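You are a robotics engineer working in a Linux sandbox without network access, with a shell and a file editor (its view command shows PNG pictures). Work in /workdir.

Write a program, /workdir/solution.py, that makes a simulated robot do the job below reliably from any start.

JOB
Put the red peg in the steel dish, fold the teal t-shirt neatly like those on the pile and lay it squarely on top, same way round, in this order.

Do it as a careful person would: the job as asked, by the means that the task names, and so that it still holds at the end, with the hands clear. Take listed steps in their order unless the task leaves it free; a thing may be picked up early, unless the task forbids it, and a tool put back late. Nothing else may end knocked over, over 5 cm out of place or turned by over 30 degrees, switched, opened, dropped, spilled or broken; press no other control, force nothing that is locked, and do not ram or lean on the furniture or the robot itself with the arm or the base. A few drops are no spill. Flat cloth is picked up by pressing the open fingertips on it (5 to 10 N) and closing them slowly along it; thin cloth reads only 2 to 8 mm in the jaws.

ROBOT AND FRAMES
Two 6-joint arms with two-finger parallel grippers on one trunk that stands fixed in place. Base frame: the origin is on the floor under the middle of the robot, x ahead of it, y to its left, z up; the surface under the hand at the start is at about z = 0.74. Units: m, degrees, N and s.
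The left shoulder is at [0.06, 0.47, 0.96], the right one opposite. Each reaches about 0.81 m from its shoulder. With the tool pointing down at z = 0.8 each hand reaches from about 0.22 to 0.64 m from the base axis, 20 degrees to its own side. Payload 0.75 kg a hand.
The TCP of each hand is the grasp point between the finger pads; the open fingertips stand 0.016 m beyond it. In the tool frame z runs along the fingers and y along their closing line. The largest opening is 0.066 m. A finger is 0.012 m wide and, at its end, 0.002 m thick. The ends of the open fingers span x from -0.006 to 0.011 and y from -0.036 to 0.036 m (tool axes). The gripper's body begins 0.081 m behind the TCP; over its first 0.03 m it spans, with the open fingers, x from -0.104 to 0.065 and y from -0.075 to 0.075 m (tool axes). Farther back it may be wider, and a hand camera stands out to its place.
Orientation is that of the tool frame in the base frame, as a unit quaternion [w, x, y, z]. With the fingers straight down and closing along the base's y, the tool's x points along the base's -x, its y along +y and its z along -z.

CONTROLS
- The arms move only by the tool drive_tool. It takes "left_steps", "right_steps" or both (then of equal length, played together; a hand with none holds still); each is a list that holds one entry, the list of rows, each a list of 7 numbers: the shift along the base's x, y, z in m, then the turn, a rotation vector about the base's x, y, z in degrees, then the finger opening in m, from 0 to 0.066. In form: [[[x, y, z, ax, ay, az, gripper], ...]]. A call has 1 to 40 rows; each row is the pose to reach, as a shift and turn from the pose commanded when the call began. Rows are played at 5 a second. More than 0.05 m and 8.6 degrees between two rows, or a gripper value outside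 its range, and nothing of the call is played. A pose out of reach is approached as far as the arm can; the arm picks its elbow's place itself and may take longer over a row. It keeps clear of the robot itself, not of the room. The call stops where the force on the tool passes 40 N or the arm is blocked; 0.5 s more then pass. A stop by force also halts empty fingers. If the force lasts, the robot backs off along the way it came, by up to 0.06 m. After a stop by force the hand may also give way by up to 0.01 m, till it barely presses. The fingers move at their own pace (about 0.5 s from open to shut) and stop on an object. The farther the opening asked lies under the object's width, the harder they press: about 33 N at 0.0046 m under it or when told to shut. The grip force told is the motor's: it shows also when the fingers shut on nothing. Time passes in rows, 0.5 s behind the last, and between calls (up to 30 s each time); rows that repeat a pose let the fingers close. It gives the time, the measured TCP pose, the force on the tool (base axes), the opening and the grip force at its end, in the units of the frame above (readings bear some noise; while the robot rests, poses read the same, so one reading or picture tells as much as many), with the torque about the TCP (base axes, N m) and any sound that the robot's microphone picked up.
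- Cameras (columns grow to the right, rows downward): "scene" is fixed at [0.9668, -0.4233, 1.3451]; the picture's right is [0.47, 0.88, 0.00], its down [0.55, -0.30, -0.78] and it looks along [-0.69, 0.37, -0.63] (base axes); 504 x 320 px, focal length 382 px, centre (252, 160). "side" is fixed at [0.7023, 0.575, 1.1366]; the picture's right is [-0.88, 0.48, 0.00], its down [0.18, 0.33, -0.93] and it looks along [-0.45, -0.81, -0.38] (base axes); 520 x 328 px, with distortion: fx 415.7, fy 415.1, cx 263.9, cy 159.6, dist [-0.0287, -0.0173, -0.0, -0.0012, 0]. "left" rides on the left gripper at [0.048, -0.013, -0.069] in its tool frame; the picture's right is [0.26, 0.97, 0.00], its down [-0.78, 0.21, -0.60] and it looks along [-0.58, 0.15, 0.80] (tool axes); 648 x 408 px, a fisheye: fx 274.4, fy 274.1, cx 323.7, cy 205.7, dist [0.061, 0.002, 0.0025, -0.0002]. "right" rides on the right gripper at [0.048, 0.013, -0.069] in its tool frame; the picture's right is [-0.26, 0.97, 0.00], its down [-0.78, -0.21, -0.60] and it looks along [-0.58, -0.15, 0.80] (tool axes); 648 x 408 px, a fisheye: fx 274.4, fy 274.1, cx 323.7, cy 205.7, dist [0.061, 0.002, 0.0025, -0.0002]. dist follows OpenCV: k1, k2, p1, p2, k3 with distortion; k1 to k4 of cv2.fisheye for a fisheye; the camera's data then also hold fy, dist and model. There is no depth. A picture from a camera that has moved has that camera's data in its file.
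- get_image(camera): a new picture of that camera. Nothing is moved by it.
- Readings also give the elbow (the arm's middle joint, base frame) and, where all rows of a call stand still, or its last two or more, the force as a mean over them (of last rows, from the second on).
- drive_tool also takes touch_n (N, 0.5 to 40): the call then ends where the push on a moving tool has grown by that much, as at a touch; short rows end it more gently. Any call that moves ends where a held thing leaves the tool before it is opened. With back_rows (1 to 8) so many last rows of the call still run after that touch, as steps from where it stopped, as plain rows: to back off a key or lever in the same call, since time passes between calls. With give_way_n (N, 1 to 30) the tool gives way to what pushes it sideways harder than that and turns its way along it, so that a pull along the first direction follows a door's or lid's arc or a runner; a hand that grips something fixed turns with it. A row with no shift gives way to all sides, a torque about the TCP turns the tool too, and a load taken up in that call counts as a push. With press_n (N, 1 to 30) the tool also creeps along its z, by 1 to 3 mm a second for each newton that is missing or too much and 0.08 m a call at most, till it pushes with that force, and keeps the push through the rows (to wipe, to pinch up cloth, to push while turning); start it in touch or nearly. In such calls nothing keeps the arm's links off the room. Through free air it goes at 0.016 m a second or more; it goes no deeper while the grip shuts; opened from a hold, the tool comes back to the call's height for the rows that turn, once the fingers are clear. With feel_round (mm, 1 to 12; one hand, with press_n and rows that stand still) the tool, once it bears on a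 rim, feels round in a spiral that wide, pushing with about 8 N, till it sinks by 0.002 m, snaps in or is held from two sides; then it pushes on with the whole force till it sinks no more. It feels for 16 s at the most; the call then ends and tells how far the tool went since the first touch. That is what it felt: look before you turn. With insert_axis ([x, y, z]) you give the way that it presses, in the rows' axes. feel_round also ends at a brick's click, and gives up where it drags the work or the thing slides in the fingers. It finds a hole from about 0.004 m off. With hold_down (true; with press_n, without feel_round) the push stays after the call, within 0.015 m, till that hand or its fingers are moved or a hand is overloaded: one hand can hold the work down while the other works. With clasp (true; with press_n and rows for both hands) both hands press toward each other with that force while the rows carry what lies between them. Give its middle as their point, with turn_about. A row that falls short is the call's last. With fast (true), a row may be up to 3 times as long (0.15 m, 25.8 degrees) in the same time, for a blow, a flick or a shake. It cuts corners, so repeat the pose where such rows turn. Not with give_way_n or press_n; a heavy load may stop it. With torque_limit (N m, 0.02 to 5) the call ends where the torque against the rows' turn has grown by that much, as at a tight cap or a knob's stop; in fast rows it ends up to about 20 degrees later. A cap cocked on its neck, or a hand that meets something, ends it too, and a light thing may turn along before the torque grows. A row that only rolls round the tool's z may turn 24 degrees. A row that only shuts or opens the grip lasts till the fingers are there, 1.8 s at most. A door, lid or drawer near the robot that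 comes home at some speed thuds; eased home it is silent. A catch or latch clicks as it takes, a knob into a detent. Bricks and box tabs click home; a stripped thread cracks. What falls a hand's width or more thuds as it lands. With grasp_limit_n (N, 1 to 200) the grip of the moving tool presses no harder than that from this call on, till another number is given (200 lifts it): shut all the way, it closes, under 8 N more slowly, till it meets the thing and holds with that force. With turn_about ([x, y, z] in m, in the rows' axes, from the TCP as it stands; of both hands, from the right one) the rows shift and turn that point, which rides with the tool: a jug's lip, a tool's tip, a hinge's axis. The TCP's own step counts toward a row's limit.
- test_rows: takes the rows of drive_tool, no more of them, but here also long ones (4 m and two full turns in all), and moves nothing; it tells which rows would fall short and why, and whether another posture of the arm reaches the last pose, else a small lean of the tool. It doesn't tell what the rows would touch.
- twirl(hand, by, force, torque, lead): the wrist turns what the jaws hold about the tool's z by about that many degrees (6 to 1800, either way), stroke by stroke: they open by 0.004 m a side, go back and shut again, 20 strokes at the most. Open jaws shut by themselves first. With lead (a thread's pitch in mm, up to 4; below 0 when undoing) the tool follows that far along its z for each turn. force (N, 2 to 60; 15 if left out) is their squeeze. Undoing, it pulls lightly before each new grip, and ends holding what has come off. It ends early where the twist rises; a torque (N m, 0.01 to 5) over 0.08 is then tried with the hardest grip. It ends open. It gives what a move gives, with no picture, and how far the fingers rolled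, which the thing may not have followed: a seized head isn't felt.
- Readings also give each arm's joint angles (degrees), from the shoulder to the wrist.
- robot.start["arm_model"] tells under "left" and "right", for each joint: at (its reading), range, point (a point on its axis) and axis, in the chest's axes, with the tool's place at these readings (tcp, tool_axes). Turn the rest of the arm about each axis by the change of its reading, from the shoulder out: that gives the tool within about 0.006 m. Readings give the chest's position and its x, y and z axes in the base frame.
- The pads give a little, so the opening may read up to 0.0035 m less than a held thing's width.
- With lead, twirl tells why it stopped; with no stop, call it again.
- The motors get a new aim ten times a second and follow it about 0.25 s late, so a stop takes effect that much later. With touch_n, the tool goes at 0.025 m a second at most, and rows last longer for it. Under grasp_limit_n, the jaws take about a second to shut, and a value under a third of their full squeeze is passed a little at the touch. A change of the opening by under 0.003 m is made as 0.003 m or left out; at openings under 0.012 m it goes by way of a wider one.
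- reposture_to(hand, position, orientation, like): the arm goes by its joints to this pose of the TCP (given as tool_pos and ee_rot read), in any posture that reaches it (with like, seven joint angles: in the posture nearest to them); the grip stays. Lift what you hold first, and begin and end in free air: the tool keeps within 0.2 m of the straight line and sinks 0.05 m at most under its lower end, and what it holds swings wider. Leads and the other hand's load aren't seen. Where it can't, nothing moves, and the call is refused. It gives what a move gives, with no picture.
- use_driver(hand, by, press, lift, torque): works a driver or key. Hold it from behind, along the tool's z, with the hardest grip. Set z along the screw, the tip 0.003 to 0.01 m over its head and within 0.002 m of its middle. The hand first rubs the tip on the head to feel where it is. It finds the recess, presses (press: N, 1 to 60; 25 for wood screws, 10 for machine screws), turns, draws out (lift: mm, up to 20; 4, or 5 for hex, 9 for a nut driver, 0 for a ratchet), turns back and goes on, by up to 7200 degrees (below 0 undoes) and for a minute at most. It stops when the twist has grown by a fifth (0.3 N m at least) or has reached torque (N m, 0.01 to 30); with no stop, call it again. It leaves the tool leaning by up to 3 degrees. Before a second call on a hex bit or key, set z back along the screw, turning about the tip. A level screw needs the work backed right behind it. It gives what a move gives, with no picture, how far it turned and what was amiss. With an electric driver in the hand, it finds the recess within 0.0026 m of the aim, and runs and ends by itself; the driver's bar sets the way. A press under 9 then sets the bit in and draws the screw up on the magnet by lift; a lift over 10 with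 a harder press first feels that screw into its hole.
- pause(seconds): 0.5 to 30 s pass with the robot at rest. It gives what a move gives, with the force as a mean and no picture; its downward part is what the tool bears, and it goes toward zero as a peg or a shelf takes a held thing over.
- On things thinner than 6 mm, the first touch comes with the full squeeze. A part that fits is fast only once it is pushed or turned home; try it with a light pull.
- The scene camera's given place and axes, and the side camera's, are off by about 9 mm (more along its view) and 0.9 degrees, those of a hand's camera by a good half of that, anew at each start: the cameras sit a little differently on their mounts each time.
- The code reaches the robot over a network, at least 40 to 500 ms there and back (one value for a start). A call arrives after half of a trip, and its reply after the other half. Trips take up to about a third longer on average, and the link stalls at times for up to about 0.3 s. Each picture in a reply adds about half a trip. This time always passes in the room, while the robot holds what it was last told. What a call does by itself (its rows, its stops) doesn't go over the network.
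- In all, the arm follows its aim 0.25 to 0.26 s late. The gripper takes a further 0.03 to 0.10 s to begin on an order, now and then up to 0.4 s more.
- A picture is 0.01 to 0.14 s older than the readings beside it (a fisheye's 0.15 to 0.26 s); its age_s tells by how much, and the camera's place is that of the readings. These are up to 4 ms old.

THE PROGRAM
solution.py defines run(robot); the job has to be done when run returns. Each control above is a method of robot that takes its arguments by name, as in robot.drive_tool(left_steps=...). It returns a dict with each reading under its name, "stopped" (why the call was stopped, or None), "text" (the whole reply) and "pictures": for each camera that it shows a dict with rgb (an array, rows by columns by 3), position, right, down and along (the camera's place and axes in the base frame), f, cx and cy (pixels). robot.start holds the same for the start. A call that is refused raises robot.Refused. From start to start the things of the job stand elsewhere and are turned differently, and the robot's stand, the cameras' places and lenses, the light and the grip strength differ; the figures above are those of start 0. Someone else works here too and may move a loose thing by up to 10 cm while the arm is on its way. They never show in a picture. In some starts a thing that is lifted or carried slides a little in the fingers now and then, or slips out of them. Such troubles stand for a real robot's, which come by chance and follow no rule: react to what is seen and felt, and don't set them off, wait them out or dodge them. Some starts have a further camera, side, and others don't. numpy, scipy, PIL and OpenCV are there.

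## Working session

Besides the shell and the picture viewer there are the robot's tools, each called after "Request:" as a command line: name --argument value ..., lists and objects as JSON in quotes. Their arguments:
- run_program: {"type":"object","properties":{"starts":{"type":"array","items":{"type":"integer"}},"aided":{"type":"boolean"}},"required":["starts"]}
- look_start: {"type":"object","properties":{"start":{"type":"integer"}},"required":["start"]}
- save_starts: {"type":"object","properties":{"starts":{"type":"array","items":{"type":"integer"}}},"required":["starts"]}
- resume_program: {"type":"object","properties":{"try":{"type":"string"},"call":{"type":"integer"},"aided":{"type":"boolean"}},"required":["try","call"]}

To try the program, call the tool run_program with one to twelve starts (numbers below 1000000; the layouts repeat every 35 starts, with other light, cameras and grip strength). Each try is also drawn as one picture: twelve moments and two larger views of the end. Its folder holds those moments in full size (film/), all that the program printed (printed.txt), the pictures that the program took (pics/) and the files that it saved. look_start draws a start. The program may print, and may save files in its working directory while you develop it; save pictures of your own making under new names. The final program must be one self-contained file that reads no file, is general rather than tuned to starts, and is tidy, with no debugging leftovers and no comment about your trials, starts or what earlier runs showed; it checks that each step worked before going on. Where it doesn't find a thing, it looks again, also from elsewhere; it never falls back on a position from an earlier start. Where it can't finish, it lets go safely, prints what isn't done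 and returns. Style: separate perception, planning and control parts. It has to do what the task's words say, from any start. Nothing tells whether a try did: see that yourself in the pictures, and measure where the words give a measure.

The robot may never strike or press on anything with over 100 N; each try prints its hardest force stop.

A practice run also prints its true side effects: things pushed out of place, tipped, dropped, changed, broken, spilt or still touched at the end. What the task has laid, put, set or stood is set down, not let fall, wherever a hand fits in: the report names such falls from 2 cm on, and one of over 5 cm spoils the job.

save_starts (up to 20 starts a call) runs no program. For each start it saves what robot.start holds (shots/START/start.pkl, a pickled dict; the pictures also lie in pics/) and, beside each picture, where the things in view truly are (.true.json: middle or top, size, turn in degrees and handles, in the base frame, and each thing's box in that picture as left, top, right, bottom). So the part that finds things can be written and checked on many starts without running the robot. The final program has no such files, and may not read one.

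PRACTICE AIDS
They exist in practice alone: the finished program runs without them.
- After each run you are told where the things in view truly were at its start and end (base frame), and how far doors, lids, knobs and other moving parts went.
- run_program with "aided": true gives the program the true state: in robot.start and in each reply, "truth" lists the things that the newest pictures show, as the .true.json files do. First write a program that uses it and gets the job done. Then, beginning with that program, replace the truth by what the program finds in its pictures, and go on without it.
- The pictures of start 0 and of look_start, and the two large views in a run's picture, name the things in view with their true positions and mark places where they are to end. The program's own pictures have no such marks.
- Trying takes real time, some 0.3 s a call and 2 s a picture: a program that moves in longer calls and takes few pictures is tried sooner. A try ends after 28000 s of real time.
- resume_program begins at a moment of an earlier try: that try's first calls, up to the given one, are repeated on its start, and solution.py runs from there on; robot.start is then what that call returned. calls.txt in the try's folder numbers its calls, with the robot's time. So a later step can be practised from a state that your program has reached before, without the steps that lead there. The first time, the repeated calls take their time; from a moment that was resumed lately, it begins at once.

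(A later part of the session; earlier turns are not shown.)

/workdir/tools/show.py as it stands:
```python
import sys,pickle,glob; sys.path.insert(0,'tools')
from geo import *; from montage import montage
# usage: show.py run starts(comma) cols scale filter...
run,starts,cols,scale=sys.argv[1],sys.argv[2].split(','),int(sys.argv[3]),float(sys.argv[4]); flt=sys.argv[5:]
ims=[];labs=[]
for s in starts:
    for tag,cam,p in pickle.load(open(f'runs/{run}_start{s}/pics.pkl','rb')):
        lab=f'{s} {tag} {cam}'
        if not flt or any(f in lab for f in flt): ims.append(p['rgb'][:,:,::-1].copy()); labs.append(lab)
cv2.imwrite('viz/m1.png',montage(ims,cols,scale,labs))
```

View /workdir/viz/m2.png

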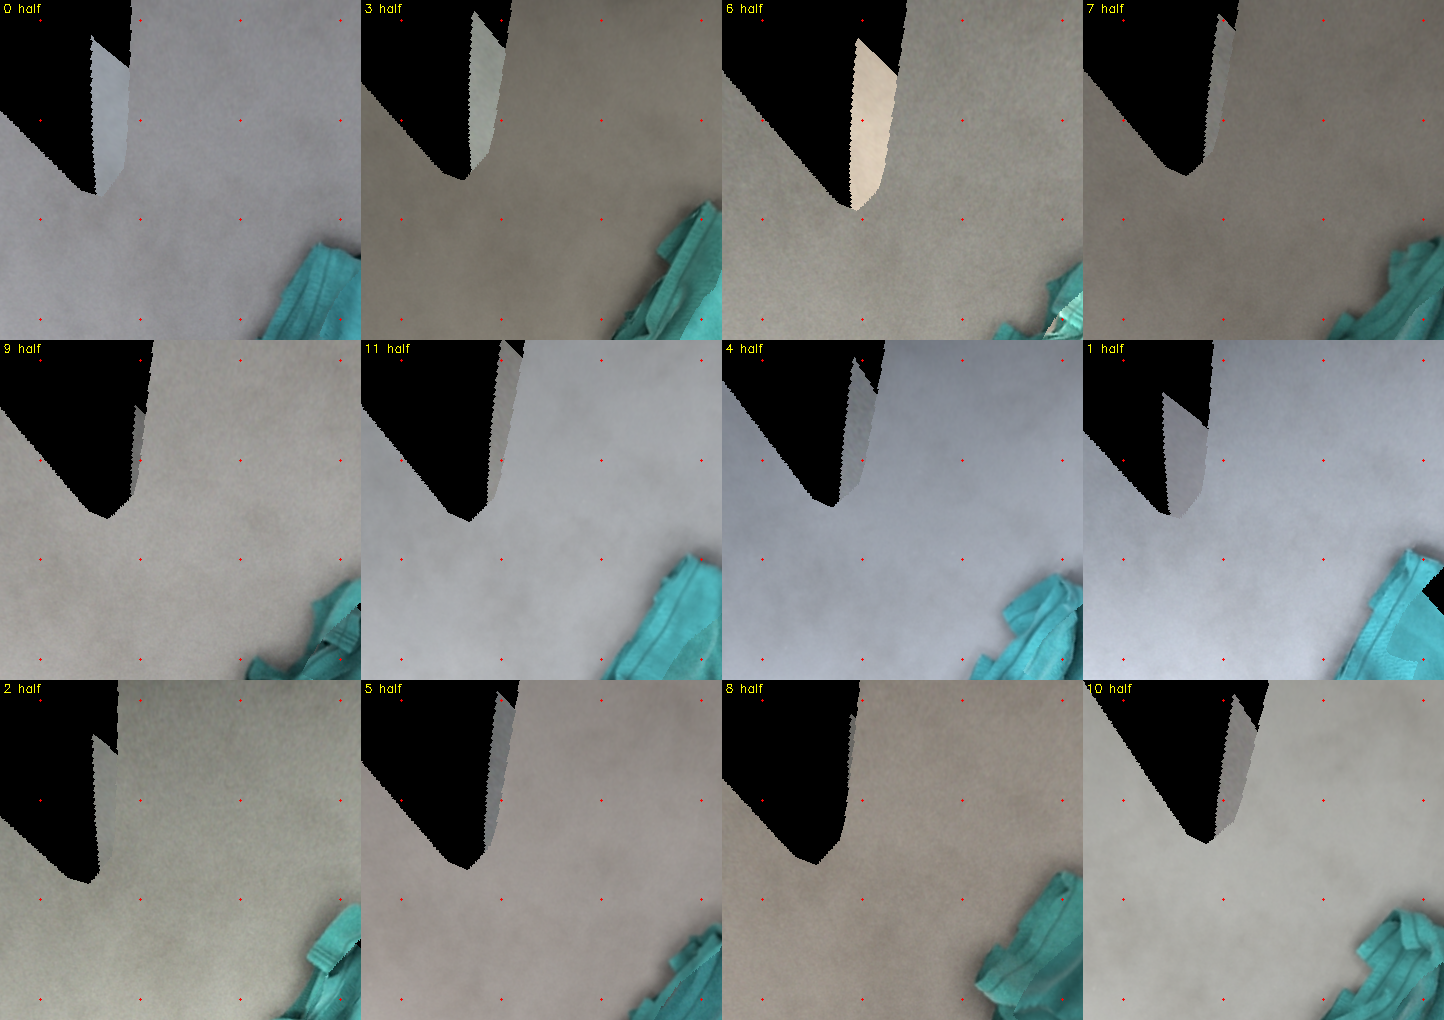

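View /workdir/viz/m1.png

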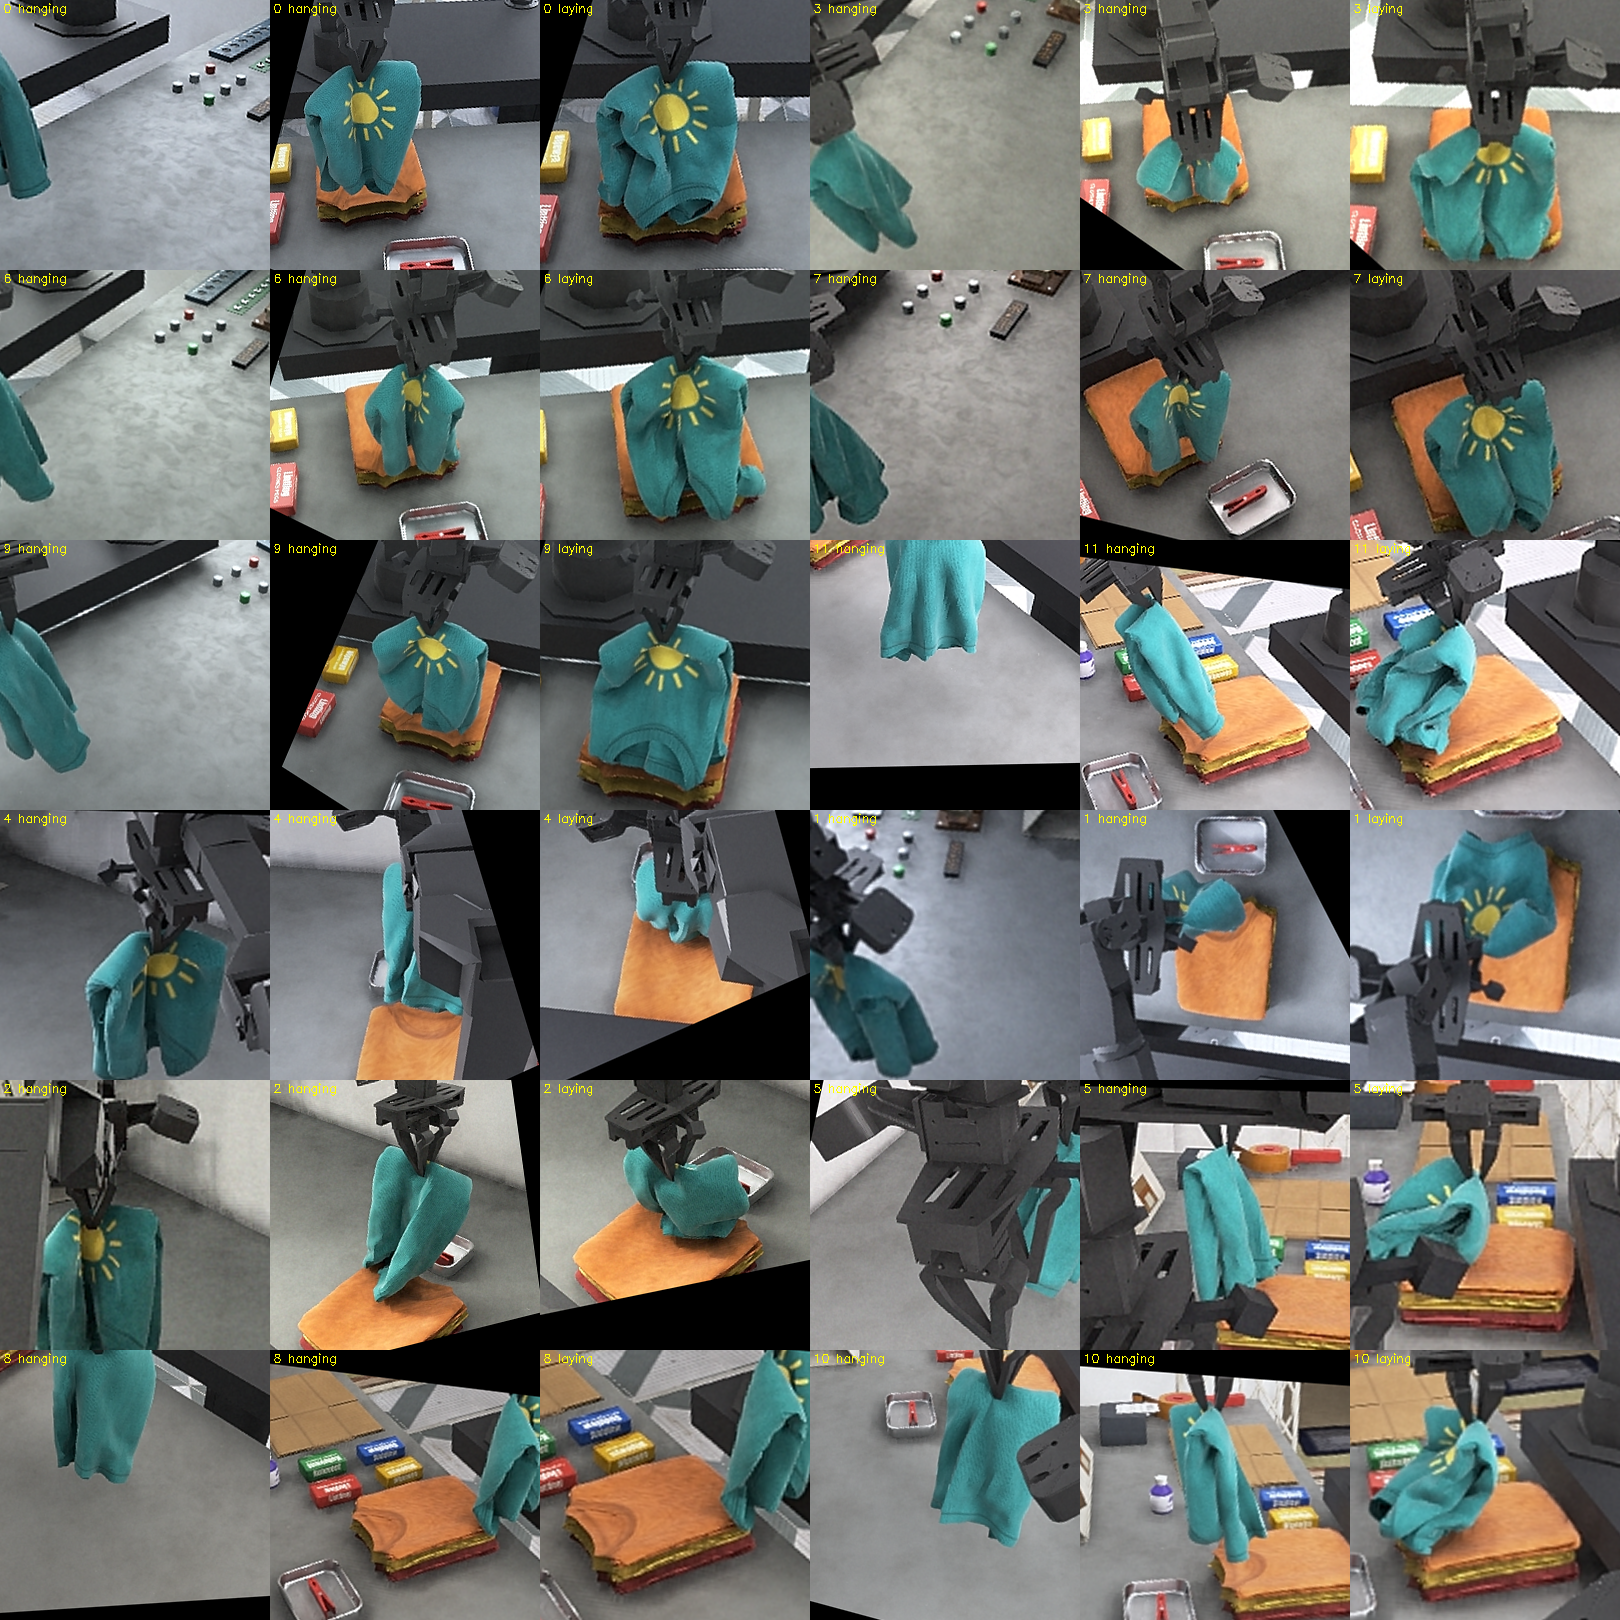

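```bash
cd /workdir && grep -n '!!' runs/013_start*/log.txt | cut -c1-260; echo; sed -n '/== pile/,$p' runs/013_start8/log.txt | cut -c1-220; python3 tools/top.py 013 0,3,6,7,9,11,4,1,2,5,8,10 4 1.1 0.2,0.54,-0.28,0.06,0.76 half
```

```text
runs/013_start4/log.txt:179:  !! False None ["right hand out of reach, approached as far as the arm can: row 10 (row 10: the arm would meet the robot's body; short by 0.006 m and 0.0 degrees)"]
runs/013_start4/log.txt:182:  !! False None ["right hand out of reach, approached as far as the arm can: row 5 (row 5: the arm would meet the robot's body; short by 0.004 m and 0.0 degrees)"]
runs/013_start7/log.txt:181:  !! False None ["right hand out of reach, approached as far as the arm can: row 4 (row 4: the arm would meet the robot's body; short by 0.007 m and 0.0 degrees)"]
runs/013_start8/log.txt:195:  !! False None ['right hand out of reach, approached as far as the arm can: row 2 (row 2: joint 6 at its end (1 is at the shoulder); short by 0.007 m and 5.0 degrees)']
runs/013_start8/log.txt:231:  !! False None ['right hand out of reach, approached as far as the arm can: row 1 (row 1: joint 6 at its end (1 is at the shoulder); short by 0.011 m and 8.0 degrees)']
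runs/013_start8/log.txt:279:  !! False None ['right hand out of reach, approached as far as the arm can: row 1 (row 1: joint 6 at its end (1 is at the shoulder); short by 0.018 m and 6.0 degrees)']
runs/013_start8/log.txt:290:  !! False None ['right hand out of reach, approached as far as the arm can: row 4 (row 4: joint 6 at its end (1 is at the shoulder); short by 0.005 m and 0.0 degrees)']

== pile
t=158.3 left tip [0.336 0.349 1.044] err [ 1. -1.  3.] dR [0.8 0.5 0.5] F [15.4 -6.9  6.9] w 0.066
t=158.3 right tip [ 0.352 -0.415  1.067] err [-2. -1.  6.] dR [1.7 1.6 0.3] F [ 2.   0.2 -5.5] w 0.066
  THINGS peg ([0.56, -0.345], -88) dish ([0.563, -0.34], 88) pile (([0.338, -0.416], 177), array([0.178, 0.221, 0.807]))
== bundle
t=161.7 right tip [ 0.308 -0.045  0.909] err [ 4.  3. -1.] dR [-0.1 -1.  -0.5] F [-10.1 -17.4  -3.2] w 0.066
  SHIRT [ 0.186 -0.301] 50.7 {'left': [0.101, 0.099], 'right': [-0.093, -0.083], 'waist': [0.225, 0.235]} q 0.81
== bundle hover
t=163.7 right tip [ 0.336 -0.115  0.782] err [-2. -8. -3.] dR [-1.5 -0.6  0.7] F [3.5 4.6 5. ] w 0.066
t=164.6 right tip [ 0.335 -0.113  0.761] err [-2. -6. -3.] dR [-0.8 -0.  -0.2] F [-5.3 -4.7  4.2] w 0.066
t=165.6 right tip [ 0.336 -0.11   0.752] err [-1. -4.  0.] dR [-0.7  0.2 -0.4] F [ -9.1 -11.3   9.3] w 0.0657
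t=168.8 right tip [ 0.362 -0.079  0.75 ] err [ 5.  6. -2.] dR [ 0.6 -0.6  0.6] F [-12.  -13.6  11.7] w 0.0075
== bundle pinch
t=171.8 right tip [ 0.417 -0.013  0.997] err [  7.   7. -11.] dR [-0.6  0.4  0.4] F [19.2 24.4  7.3] w 0.0042
== hanging
  ROLL right [ 0.229 -0.34   1.024] [  37.  -27.  124.   -2.   85. -174.]
  UNREACHABLE right [ 0.225 -0.349  1.024] 0.008 [  41.  -29.  126.   -4.   85. -175.]
  ROLL right [ 0.225 -0.349  1.024] [  41.  -29.  126.   -4.   85. -175.]
  UNREACHABLE right [ 0.221 -0.357  1.024] 0.016 [  45.  -31.  127.   -6.   86. -175.]
  ROLL right [ 0.221 -0.357  1.024] [  45.  -31.  127.   -6.   86. -175.]
  UNREACHABLE right [ 0.217 -0.365  1.024] 0.024 [  49.  -33.  129.   -9.   86. -175.]
  ROLL right [ 0.217 -0.365  1.024] [  49.  -33.  129.   -9.   86. -175.]
  UNREACHABLE right [ 0.213 -0.373  1.024] 0.033 [  53.  -36.  131.  -11.   87. -175.]
  ROLL right [ 0.213 -0.373  1.024] [  53.  -36.  131.  -11.   87. -175.]
  UNREACHABLE right [ 0.209 -0.382  1.024] 0.041 [  58.  -39.  133.  -13.   88. -175.]
  ROLL right [ 0.209 -0.382  1.024] [  58.  -39.  133.  -13.   88. -175.]
  UNREACHABLE right [ 0.205 -0.39   1.024] 0.049 [  64.  -43.  136.  -15.   89. -175.]
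  ROLL right [ 0.205 -0.39   1.024] [  64.  -43.  136.  -15.   89. -175.]
  UNREACHABLE right [ 0.201 -0.398  1.024] 0.057 [  71.  -47.  138.  -17.   91. -175.]
  ROLL right [ 0.201 -0.398  1.024] [  71.  -47.  138.  -17.   91. -175.]
  UNREACHABLE right [ 0.197 -0.406  1.024] 0.065 [  79.  -53.  140.  -18.   95. -175.]
  ROLL right [ 0.197 -0.406  1.024] [  79.  -53.  140.  -18.   95. -175.]
  UNREACHABLE right [ 0.193 -0.414  1.024] 0.072 [  90.  -60.  142.  -20.  100. -175.]
  ROLL right [ 0.193 -0.414  1.024] [  90.  -60.  142.  -20.  100. -175.]
t=181.5 right tip [ 0.228 -0.342  1.016] err [0. 0. 0.] dR [0. 0. 0.] F [7.9 7.4 6.4] w 0.0036
  !! False None ['right hand out of reach, approached as far as the arm can: row 2 (row 2: joint 6 at its end (1 is at the shoulder); short by 0.007 m and 5.0 degrees)']
  UNREACHABLE right [ 0.22  -0.354  1.023] 0.011 [  43.  -30.  127.   -6.   86. -175.]
  ROLL right [ 0.22  -0.354  1.023] [  43.  -30.  127.   -6.   86. -175.]
  UNREACHABLE right [ 0.216 -0.364  1.014] 0.021 [  48.  -32.  131.   -8.   85. -175.]
  ROLL right [ 0.216 -0.364  1.014] [  48.  -32.  131.   -8.   85. -175.]
  UNREACHABLE right [ 0.211 -0.374  1.005] 0.03 [  53.  -35.  135.  -11.   83. -175.]
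  ROLL right [ 0.211 -0.374  1.005] [  53.  -35.  135.  -11.   83. -175.]
  UNREACHABLE right [ 0.206 -0.384  0.996] 0.04 [  59.  -39.  139.  -14.   83. -175.]
  ROLL right [ 0.206 -0.384  0.996] [  59.  -39.  139.  -14.   83. -175.]
  UNREACHABLE right [ 0.202 -0.394  0.987] 0.049 [  66.  -43.  143.  -16.   83. -175.]
  ROLL right [ 0.202 -0.394  0.987] [  66.  -43.  143.  -16.   83. -175.]
  UNREACHABLE right [ 0.197 -0.404  0.978] 0.058 [  74.  -49.  148.  -18.   84. -175.]
  ROLL right [ 0.197 -0.404  0.978] [  74.  -49.  148.  -18.   84. -175.]
  UNREACHABLE right [ 0.193 -0.414  0.969] 0.067 [  85.  -57.  152.  -19.   88. -175.]
  ROLL right [ 0.193 -0.414  0.969] [  85.  -57.  152.  -19.   88. -175.]
  UNREACHABLE right [ 0.203 -0.415  0.962] 0.067 [  81.  -53.  154.  -21.   83. -175.]
  ROLL right [ 0.203 -0.415  0.962] [  81.  -53.  154.  -21.   83. -175.]
  UNREACHABLE right [ 0.214 -0.415  0.956] 0.069 [  77.  -49.  154.  -23.   79. -175.]
  ROLL right [ 0.214 -0.415  0.956] [  77.  -49.  154.  -23.   79. -175.]
  UNREACHABLE right [ 0.225 -0.416  0.949] 0.069 [  73.  -43.  155.  -25.   73. -175.]
  ROLL right [ 0.225 -0.416  0.949] [  73.  -43.  155.  -25.   73. -175.]
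  UNREACHABLE right [ 0.235 -0.416  0.942] 0.068 [  68.  -38.  156.  -28.   67. -175.]
  ROLL right [ 0.235 -0.416  0.942] [  68.  -38.  156.  -28.   67. -175.]
  UNREACHABLE right [ 0.246 -0.417  0.936] 0.066 [  63.  -32.  156.  -31.   61. -175.]
  ROLL right [ 0.246 -0.417  0.936] [  63.  -32.  156.  -31.   61. -175.]
  UNREACHABLE right [ 0.257 -0.417  0.929] 0.065 [  58.  -26.  156.  -35.   54. -175.]
  ROLL right [ 0.257 -0.417  0.929] [  58.  -26.  156.  -35.   54. -175.]
  UNREACHABLE right [ 0.267 -0.417  0.922] 0.065 [  52.  -21.  157.  -40.   47. -175.]
  ROLL right [ 0.267 -0.417  0.922] [  52.  -21.  157.  -40.   47. -175.]
  UNREACHABLE right [ 0.278 -0.418  0.916] 0.066 [  46.  -17.  158.  -46.   40. -175.]
  ROLL right [ 0.278 -0.418  0.916] [  46.  -17.  158.  -46.   40. -175.]
  UNREACHABLE right [ 0.288 -0.418  0.909] 0.068 [  40.  -12.  158.  -53.   32. -175.]
  ROLL right [ 0.288 -0.418  0.909] [  40.  -12.  158.  -53.   32. -175.]
  UNREACHABLE right [ 0.299 -0.419  0.902] 0.07 [  33.   -9.  159.  -60.   25. -175.]
  ROLL right [ 0.299 -0.419  0.902] [  33.   -9.  159.  -60.   25. -175.]
t=182.6 right tip [ 0.228 -0.342  1.015] err [0. 0. 0.] dR [0. 0. 0.] F [9.6 6.2 5.5] w 0.0036
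  !! False None ['right hand out of reach, approached as far as the arm can: row 1 (row 1: joint 6 at its end (1 is at the shoulder); short by 0.011 m and 8.0 degrees)']
== laying
  UNREACHABLE right [ 0.233 -0.351  1.016] 0.01 [  41.  -27.  126.   -6.   84. -175.]
  ROLL right [ 0.233 -0.351  1.016] [  41.  -27.  126.   -6.   84. -175.]
  UNREACHABLE right [ 0.243 -0.359  1.002] 0.019 [  43.  -26.  129.   -8.   81. -175.]
  ROLL right [ 0.243 -0.359  1.002] [  43.  -26.  129.   -8.   81. -175.]
  UNREACHABLE right [ 0.253 -0.367  0.988] 0.027 [  44.  -25.  131.  -12.   77. -175.]
  ROLL right [ 0.253 -0.367  0.988] [  44.  -25.  131.  -12.   77. -175.]
  UNREACHABLE right [ 0.262 -0.374  0.974] 0.035 [  46.  -24.  135.  -15.   73. -175.]
  ROLL right [ 0.262 -0.374  0.974] [  46.  -24.  135.  -15.   73. -175.]
  UNREACHABLE right [ 0.272 -0.382  0.96 ] 0.041 [  47.  -23.  138.  -19.   68. -175.]
  ROLL right [ 0.272 -0.382  0.96 ] [  47.  -23.  138.  -19.   68. -175.]
  UNREACHABLE right [ 0.282 -0.389  0.946] 0.046 [  47.  -21.  141.  -23.   62. -175.]
  ROLL right [ 0.282 -0.389  0.946] [  47.  -21.  141.  -23.   62. -175.]
  UNREACHABLE right [ 0.291 -0.397  0.932] 0.05 [  46.  -18.  145.  -29.   55. -175.]
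  ROLL right [ 0.291 -0.397  0.932] [  46.  -18.  145.  -29.   55. -175.]
  UNREACHABLE right [ 0.301 -0.405  0.917] 0.054 [  43.  -14.  149.  -37.   46. -175.]
  ROLL right [ 0.301 -0.405  0.917] [  43.  -14.  149.  -37.   46. -175.]
  UNREACHABLE right [ 0.311 -0.412  0.903] 0.061 [  36.   -9.  154.  -50.   32. -175.]
  ROLL right [ 0.311 -0.412  0.903] [  36.   -9.  154.  -50.   32. -175.]
  UNREACHABLE right [ 0.32  -0.42   0.889] 0.069 [  22.   -4.  157.  -71.   15. -175.]
  WRIST right [ 0.32  -0.42   0.889] [  22.   -4.  157.  -71.   15. -175.]
  ROLL right [ 0.32  -0.42   0.889] [  22.   -4.  157.  -71.   15. -175.]
  UNREACHABLE right [ 0.331 -0.42   0.883] 0.068 [  19.   -2.  156.  -75.   11. -175.]
  WRIST right [ 0.331 -0.42   0.883] [  19.   -2.  156.  -75.   11. -175.]
  ROLL right [ 0.331 -0.42   0.883] [  19.   -2.  156.  -75.   11. -175.]
  UNREACHABLE right [ 0.341 -0.421  0.876] 0.066 [  17.    0.  155.  -77.    9. -175.]
  WRIST right [ 0.341 -0.421  0.876] [  17.    0.  155.  -77.    9. -175.]
  ROLL right [ 0.341 -0.421  0.876] [  17.    0.  155.  -77.    9. -175.]
  UNREACHABLE right [ 0.352 -0.421  0.869] 0.064 [  15.    2.  153.  -79.    8. -175.]
  WRIST right [ 0.352 -0.421  0.869] [  15.    2.  153.  -79.    8. -175.]
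  ROLL right [ 0.352 -0.421  0.869] [  15.    2.  153.  -79.    8. -175.]
  UNREACHABLE right [ 0.363 -0.422  0.863] 0.061 [  13.    5.  151.  -81.    7. -175.]
  WRIST right [ 0.363 -0.422  0.863] [  13.    5.  151.  -81.    7. -175.]
  ROLL right [ 0.363 -0.422  0.863] [  13.    5.  151.  -81.    7. -175.]
  UNREACHABLE right [ 0.373 -0.422  0.856] 0.059 [  12.    7.  149.  -82.    6. -175.]
  WRIST right [ 0.373 -0.422  0.856] [  12.    7.  149.  -82.    6. -175.]
  ROLL right [ 0.373 -0.422  0.856] [  12.    7.  149.  -82.    6. -175.]
  UNREACHABLE right [ 0.384 -0.423  0.849] 0.058 [  11.    9.  148.  -83.    5. -175.]
  WRIST right [ 0.384 -0.423  0.849] [  11.    9.  148.  -83.    5. -175.]
  ROLL right [ 0.384 -0.423  0.849] [  11.    9.  148.  -83.    5. -175.]
  UNREACHABLE right [ 0.394 -0.423  0.843] 0.056 [  10.   11.  146.  -84.    5. -175.]
  WRIST right [ 0.394 -0.423  0.843] [  10.   11.  146.  -84.    5. -175.]
  ROLL right [ 0.394 -0.423  0.843] [  10.   11.  146.  -84.    5. -175.]
  UNREACHABLE right [ 0.405 -0.424  0.836] 0.055 [  10.   13.  144.  -85.    4. -175.]
  WRIST right [ 0.405 -0.424  0.836] [  10.   13.  144.  -85.    4. -175.]
  ROLL right [ 0.405 -0.424  0.836] [  10.   13.  144.  -85.    4. -175.]
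t=183.7 right tip [ 0.228 -0.341  1.014] err [0. 0. 0.] dR [0. 0. 0.] F [9.1 4.2 5.1] w 0.0036
  !! False None ['right hand out of reach, approached as far as the arm can: row 1 (row 1: joint 6 at its end (1 is at the shoulder); short by 0.018 m and 6.0 degrees)']
== laid
  ROLL right [ 0.224 -0.343  1.03 ] [  39.  -28.  124.   -3.   87. -175.]
  ROLL right [ 0.224 -0.343  1.03 ] [  39.  -28.  124.   -3.   87. -175.]
  ROLL right [ 0.224 -0.343  1.03 ] [  39.  -28.  124.   -3.   87. -175.]
  ROLL right [ 0.231 -0.343  1.03 ] [  39.  -27.  123.   -3.   87. -175.]
  ROLL right [ 0.237 -0.344  1.03 ] [  38.  -26.  122.   -4.   86. -175.]
  ROLL right [ 0.244 -0.344  1.03 ] [  38.  -25.  121.   -4.   86. -175.]
  ROLL right [ 0.244 -0.344  1.055] [  38.  -25.  117.   -4.   91. -175.]
  ROLL right [ 0.244 -0.344  1.09 ] [  38.  -25.  110.   -4.   98. -175.]
t=185.6 right tip [ 0.228 -0.342  1.015] err [0. 0. 0.] dR [0. 0. 0.] F [-0.4  2.4 -0.6] w 0.0237
  !! False None ['right hand out of reach, approached as far as the arm can: row 4 (row 4: joint 6 at its end (1 is at the shoulder); short by 0.005 m and 0.0 degrees)']
== end
  ROLL right [ 0.232 -0.352  1.032] [  36.  -28.  123.   -4.   87. -171.]
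t=189.8 right tip [ 0.346 -0.483  1.038] err [-2. -1. -3.] dR [-1.9  0.5 -1.2] F [-11.3   0.2  -7.9] w 0.0636
t=193.2 right tip [ 0.278 -0.414  1.04 ] err [-5.  3. -1.] dR [-0.8  1.4 -0.1] F [12.5  0.2  6.1] w 0.0636
```

View /workdir/viz/m1.png

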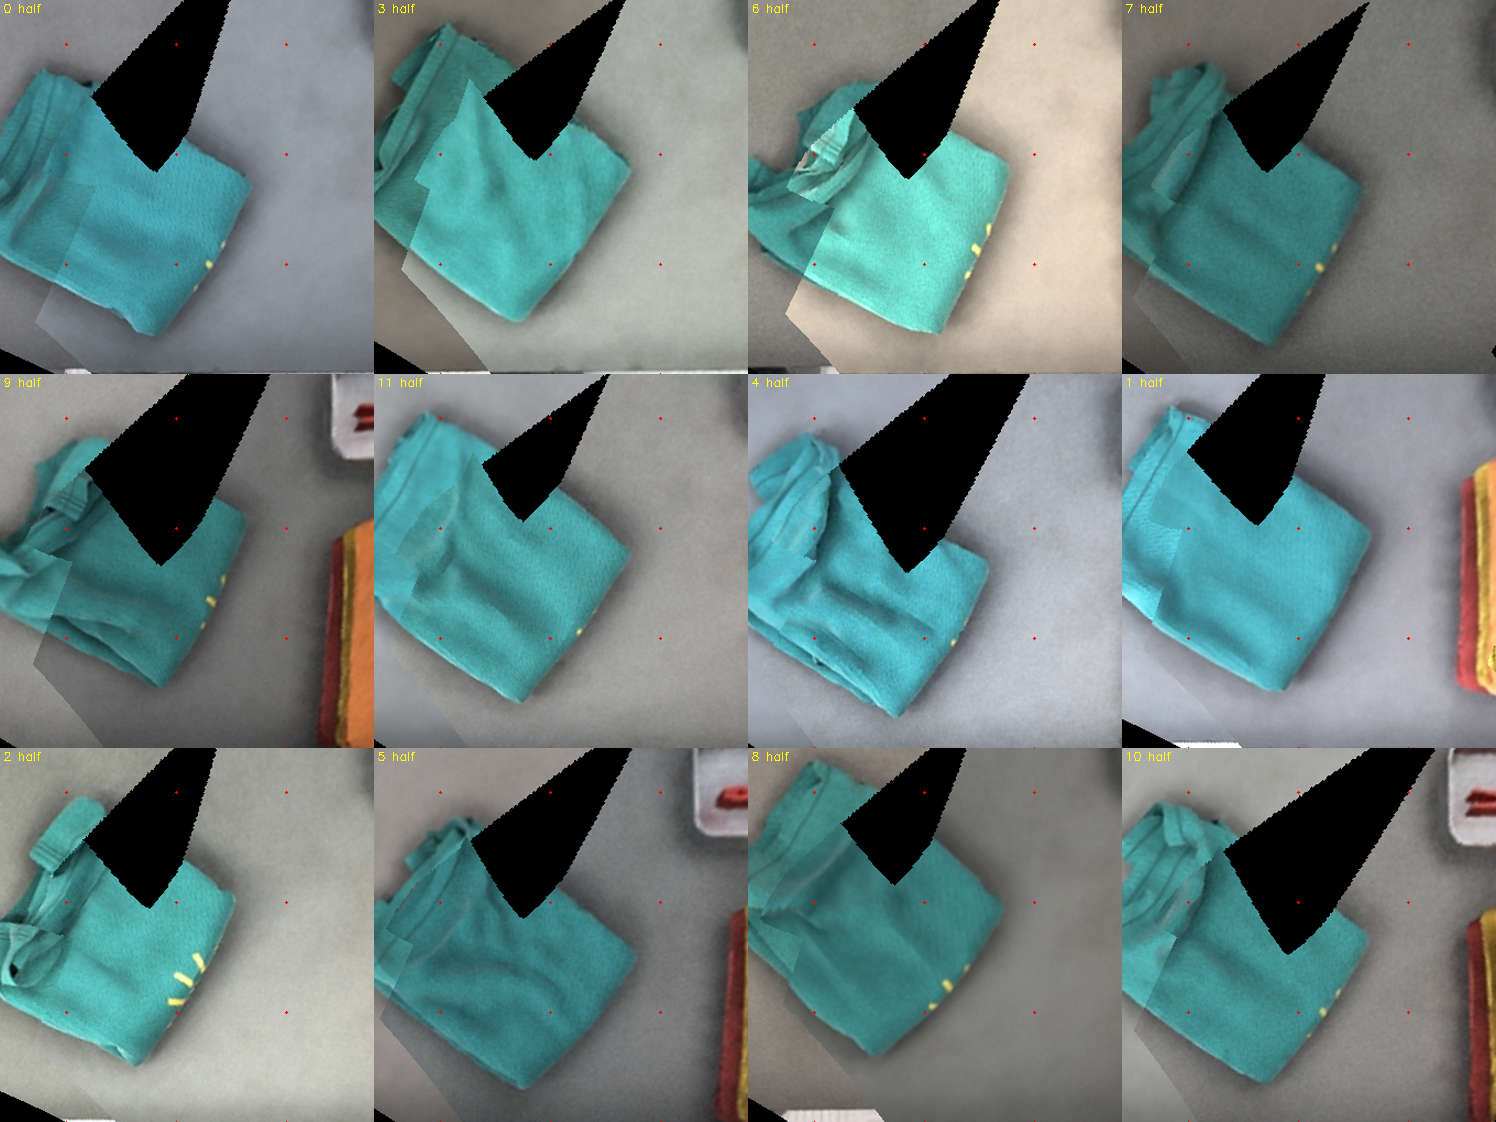

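```bash
cd /workdir && python3 tools/top.py 013 0,3,6,7,9,11,4,1,2,5,8,10 4 0.9 0.26,0.70,-0.18,0.30,0.75 strip && cp viz/m1.png viz/m2.png; python3 tools/top.py 013 0,3,6,7,9,11,4,1,2,5,8,10 4 1.1 0.22,0.56,-0.20,0.16,0.76 bundle; grep -h -A1 -E 'dragged' runs/013_start{0,3,6,7,9,11,4,1,2,5,8,10}/log.txt | grep dragged;  for s in 0 3 6 7 9 11 4 1 2 5 8 10; do sed -n '/== strip/,/== half hover/p' runs/013_start$s/log.txt | grep SHIRT; done;  for s in 0 3 6 7 9 11 4 1 2 5 8 10; do sed -n '/== bundle$/,/== bundle hover/p' runs/013_start$s/log.txt | grep SHIRT; done
```

```text
  dragged [-0.312  0.007] guess 0.285 far [0.402 0.029]
  dragged [-0.291  0.053] guess 0.281 far [0.444 0.028]
  dragged [-0.324  0.055] guess 0.28 far [0.402 0.011]
  dragged [-0.294  0.095] guess 0.287 far [0.418 0.035]
  dragged [-0.311  0.066] guess 0.285 far [0.418 0.018]
  dragged [-0.295  0.059] guess 0.285 far [0.436 0.029]
  dragged [-0.296  0.097] guess 0.284 far [0.414 0.034]
  dragged [-0.289  0.021] guess 0.281 far [0.434 0.04 ]
  dragged [-0.315 -0.011] guess 0.298 far [0.419 0.033]
  dragged [-0.291  0.082] guess 0.287 far [0.426 0.032]
  dragged [-0.29   0.035] guess 0.283 far [0.451 0.022]
  dragged [-0.294  0.1  ] guess 0.293 far [0.427 0.028]
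  SHIRT [ 0.353 -0.09 ] 55.5 {'left': [0.077, 0.082], 'right': [-0.091, -0.094]} q 0.93
  SHIRT [ 0.352 -0.087] 58.9 {'left': [0.07, 0.055], 'right': [-0.108, -0.127]} q 0.88
  SHIRT [ 0.349 -0.089] 56.5 {'left': [0.063, 0.062], 'right': [-0.099, -0.106]} q 0.92
  SHIRT [ 0.354 -0.09 ] 58.3 {'left': [0.067, 0.058], 'right': [-0.094, -0.112]} q 0.86
  SHIRT [ 0.353 -0.085] 58.5 {'left': [0.064, 0.054], 'right': [-0.109, -0.101]} q 0.82
  SHIRT [ 0.349 -0.087] 57.5 {'left': [0.063, 0.067], 'right': [-0.1, -0.111]} q 0.88
  SHIRT [ 0.352 -0.09 ] 58.7 {'left': [0.066, 0.055], 'right': [-0.097, -0.112]} q 0.88
  SHIRT [ 0.351 -0.087] 58.2 {'left': [0.073, 0.058], 'right': [-0.097, -0.114]} q 0.88
  SHIRT [ 0.349 -0.07 ] 56.1 {'left': [0.081, 0.072], 'right': [-0.092, -0.107]} q 0.84
  SHIRT [ 0.354 -0.09 ] 58.5 {'left': [0.07, 0.065], 'right': [-0.093, -0.109]} q 0.86
  SHIRT [ 0.349 -0.086] 58.8 {'left': [0.058, 0.053], 'right': [-0.105, -0.114]} q 0.72
  SHIRT [ 0.352 -0.087] 58.5 {'left': [0.067, 0.061], 'right': [-0.098, -0.112]} q 0.83
  SHIRT [ 0.193 -0.324] 61.8 {'left': [0.082, 0.075], 'right': [-0.095, -0.088], 'waist': [0.218, 0.232]} q 0.98
  SHIRT [ 0.184 -0.32 ] 55.1 {'left': [0.114, 0.083], 'right': [-0.074, -0.096], 'waist': [0.235, 0.24]} q 0.93
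  SHIRT [ 0.187 -0.353] 61.7 {'left': [0.061, 0.087], 'right': [-0.096, -0.091], 'waist': [0.25, 0.235]} q 0.85
  SHIRT [ 0.161 -0.309] 55.7 {'left': [0.066, 0.092], 'right': [-0.09, -0.086], 'waist': [0.242, 0.229]} q 0.87
  SHIRT [ 0.2   -0.338] 61.0 {'left': [0.067, 0.083], 'right': [-0.108, -0.091], 'waist': [0.252, 0.244]} q 0.84
  SHIRT [ 0.183 -0.315] 55.6 {'left': [0.095, 0.086], 'right': [-0.093, -0.085], 'waist': [0.223, 0.232]} q 0.87
  SHIRT [ 0.177 -0.317] 57.9 {'left': [0.087, 0.088], 'right': [-0.065, -0.084], 'waist': [0.225, 0.232]} q 0.86
  SHIRT [ 0.209 -0.329] 60.7 {'left': [0.099, 0.08], 'right': [-0.081, -0.097], 'waist': [0.231, 0.231]} q 0.88
  SHIRT [ 0.208 -0.349] 62.4 {'left': [0.082, 0.1], 'right': [-0.071, -0.099], 'waist': [0.26, 0.274]} q 0.88
  SHIRT [ 0.146 -0.32 ] 53.6 {'left': [0.081, 0.085], 'right': [-0.08, -0.086], 'waist': [0.229, 0.248]} q 0.88
  SHIRT [ 0.186 -0.301] 50.7 {'left': [0.101, 0.099], 'right': [-0.093, -0.083], 'waist': [0.225, 0.235]} q 0.81
  SHIRT [ 0.181 -0.317] 58.2 {'left': [0.1, 0.076], 'right': [-0.078, -0.086], 'waist': [0.222, 0.238]} q 0.93
```

View /workdir/viz/m2.png

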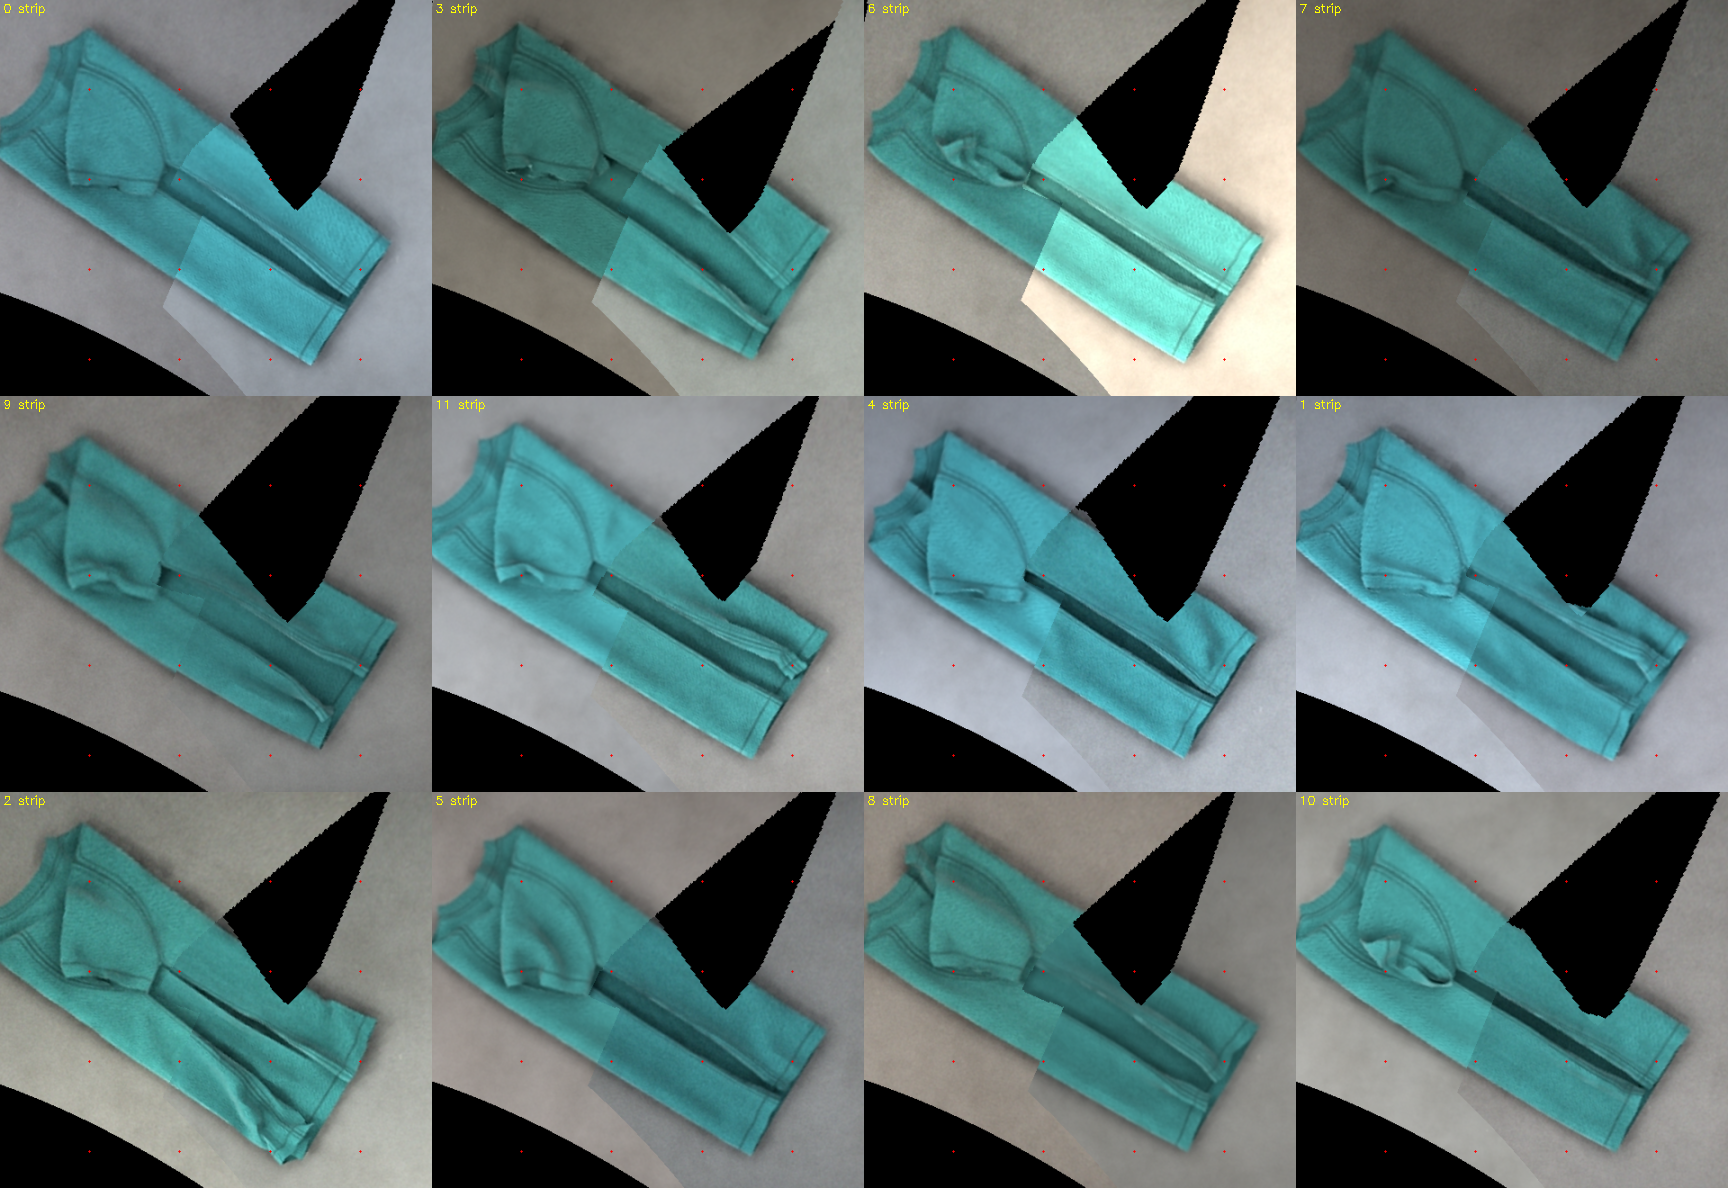

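View /workdir/viz/m1.png

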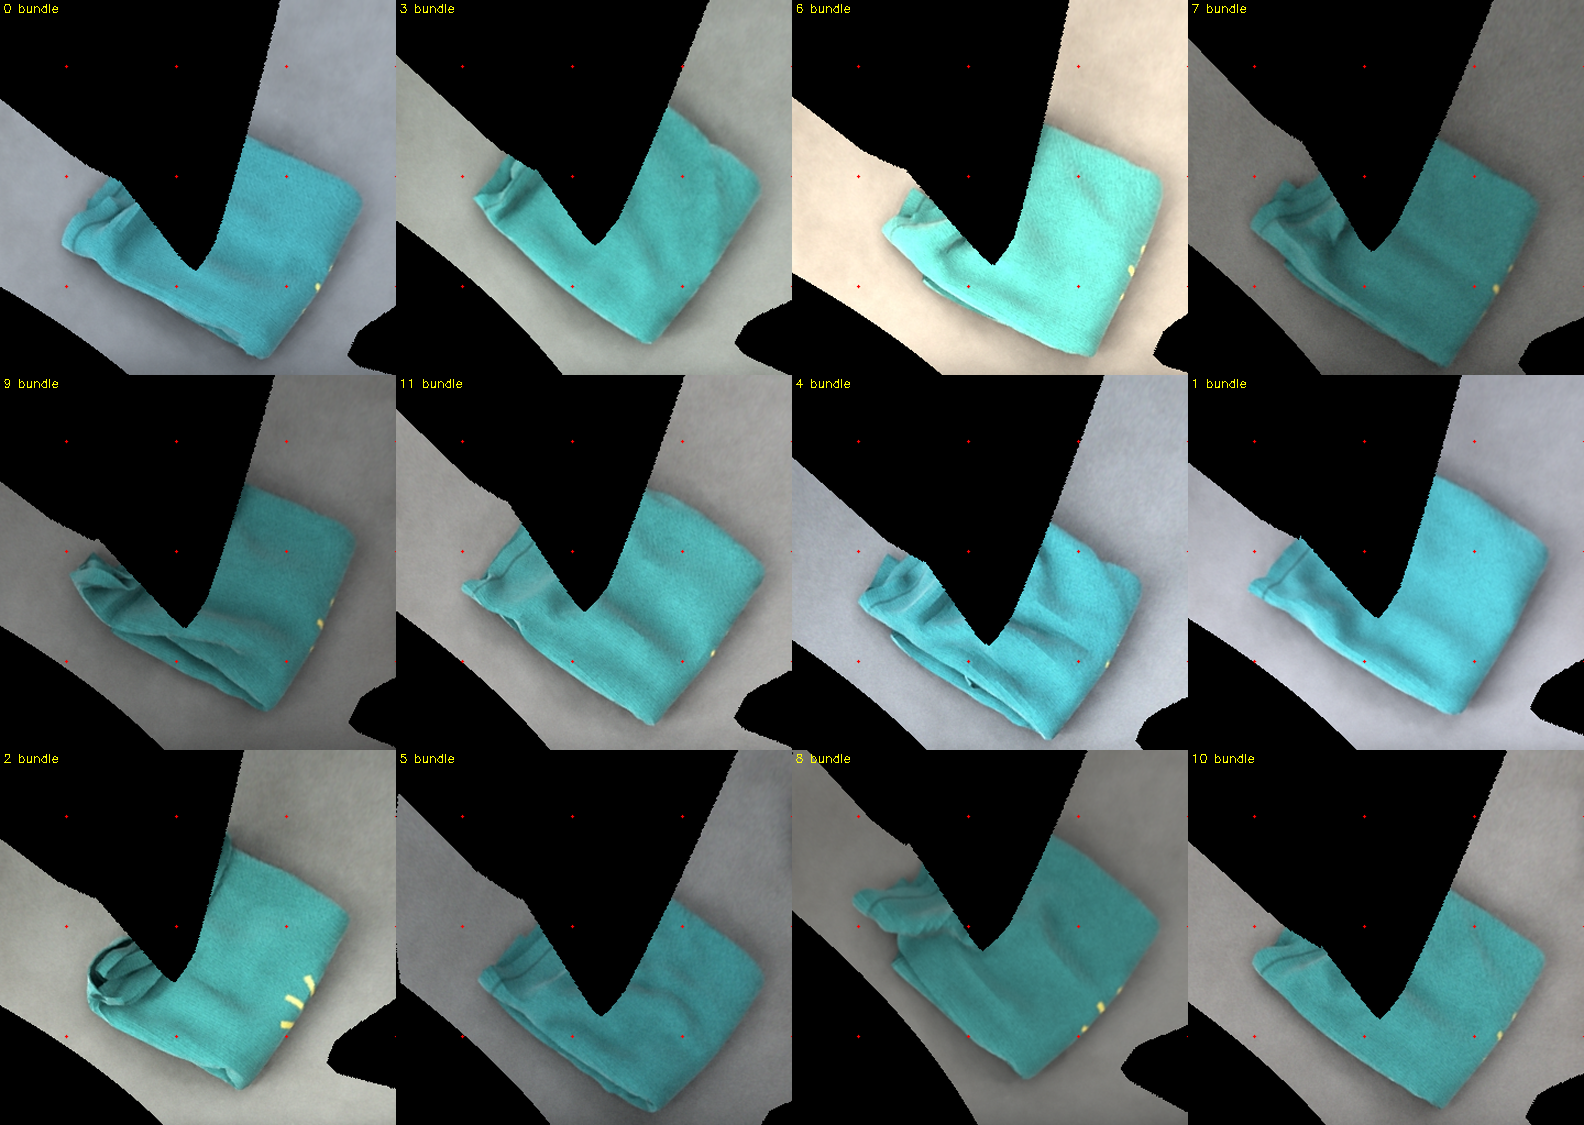

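```bash
cd /workdir && for r in 001 002 003 004 005 006 007 008 009 010 011 012 013; do n=$(ls -d runs/${r}_* | wc -l); echo "$r n=$n $(stat -c %y runs/${r}_*/solution.py | sort | head -1 | cut -c12-19) $(stat -c %y runs/${r}_*/log.txt 2>/dev/null| sort | sed -n '1p;$p' | cut -c12-19 | tr '\n' ' ') birth $(stat -c %w runs/${r}_* | sort | head -1 | cut -c12-19) $(tail -qn1 runs/${r}_*/calls.txt | head -1 | cut -c1-60)"; done; sed -n '1,3p;118,150p' runs/013_start0/calls.txt | cut -c1-150; cat runs/013_start0/printed.txt | tail
```

```text
001 n=0   birth  
002 n=0   birth  
003 n=1 20:55:48  birth 20:55:48 15 23.1 s get_image
004 n=4 21:02:28  birth 21:02:28 69 73.5 s drive_tool
005 n=6 21:08:06 21:09:40 21:10:49  birth 21:08:06 9 18.8 s get_image
006 n=7 21:14:22 21:14:58 21:16:34  birth 21:14:22 24 45.3 s get_image
007 n=6 21:19:45 21:21:31 21:23:19  birth 21:19:45 18 37.7 s get_image
008 n=8 21:45:32 21:45:35 21:46:09  birth 21:45:32 2 2.5 s get_image
009 n=8 21:47:31 21:57:47 22:01:01  birth 21:47:31 77 141.2 s get_image
010 n=8 23:34:25 23:48:48 23:51:15  birth 23:34:25 123 194.6 s drive_tool
011 n=8 00:06:25 00:34:35 00:36:00  birth 00:06:25 126 218.1 s get_image
012 n=12 00:47:30 01:04:39 01:09:10  birth 00:47:30 149 256.9 s get_image
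013 n=12 01:19:59 01:40:21 01:43:59  birth 01:19:59 140 256.9 s get_image
1 2.4 s drive_tool
2 2.9 s get_image
3 3.6 s get_image
118 216.2 s get_image
119 218.8 s drive_tool
120 219.3 s get_image
121 220.7 s drive_tool
122 222.0 s drive_tool
123 225.7 s drive_tool
124 226.1 s get_image
125 230.3 s drive_tool
126 230.7 s get_image
127 236.3 s drive_tool
128 236.8 s get_image
129 237.4 s get_image
130 241.1 s drive_tool
131 241.5 s get_image
132 242.2 s get_image
133 245.4 s drive_tool
134 245.9 s get_image
135 248.7 s drive_tool
136 251.3 s drive_tool
137 251.7 s get_image
138 255.7 s drive_tool
139 256.2 s get_image
140 256.9 s get_imagels: cannot access 'runs/001_*': No such file or directory
stat: cannot statx 'runs/001_*/solution.py': No such file or directory
stat: cannot statx 'runs/001_*': No such file or directory
tail: cannot open 'runs/001_*/calls.txt' for reading: No such file or directory
ls: cannot access 'runs/002_*': No such file or directory
stat: cannot statx 'runs/002_*/solution.py': No such file or directory
stat: cannot statx 'runs/002_*': No such file or directory
tail: cannot open 'runs/002_*/calls.txt' for reading: No such file or directory
```

```bash
cd /workdir && python3 tools/show.py 013 0,9,10,6 5 0.52 'bundle hover' 'bundle pinch' 'hanging right' 'laying right' 'laid'
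```

```text
(no output)
```

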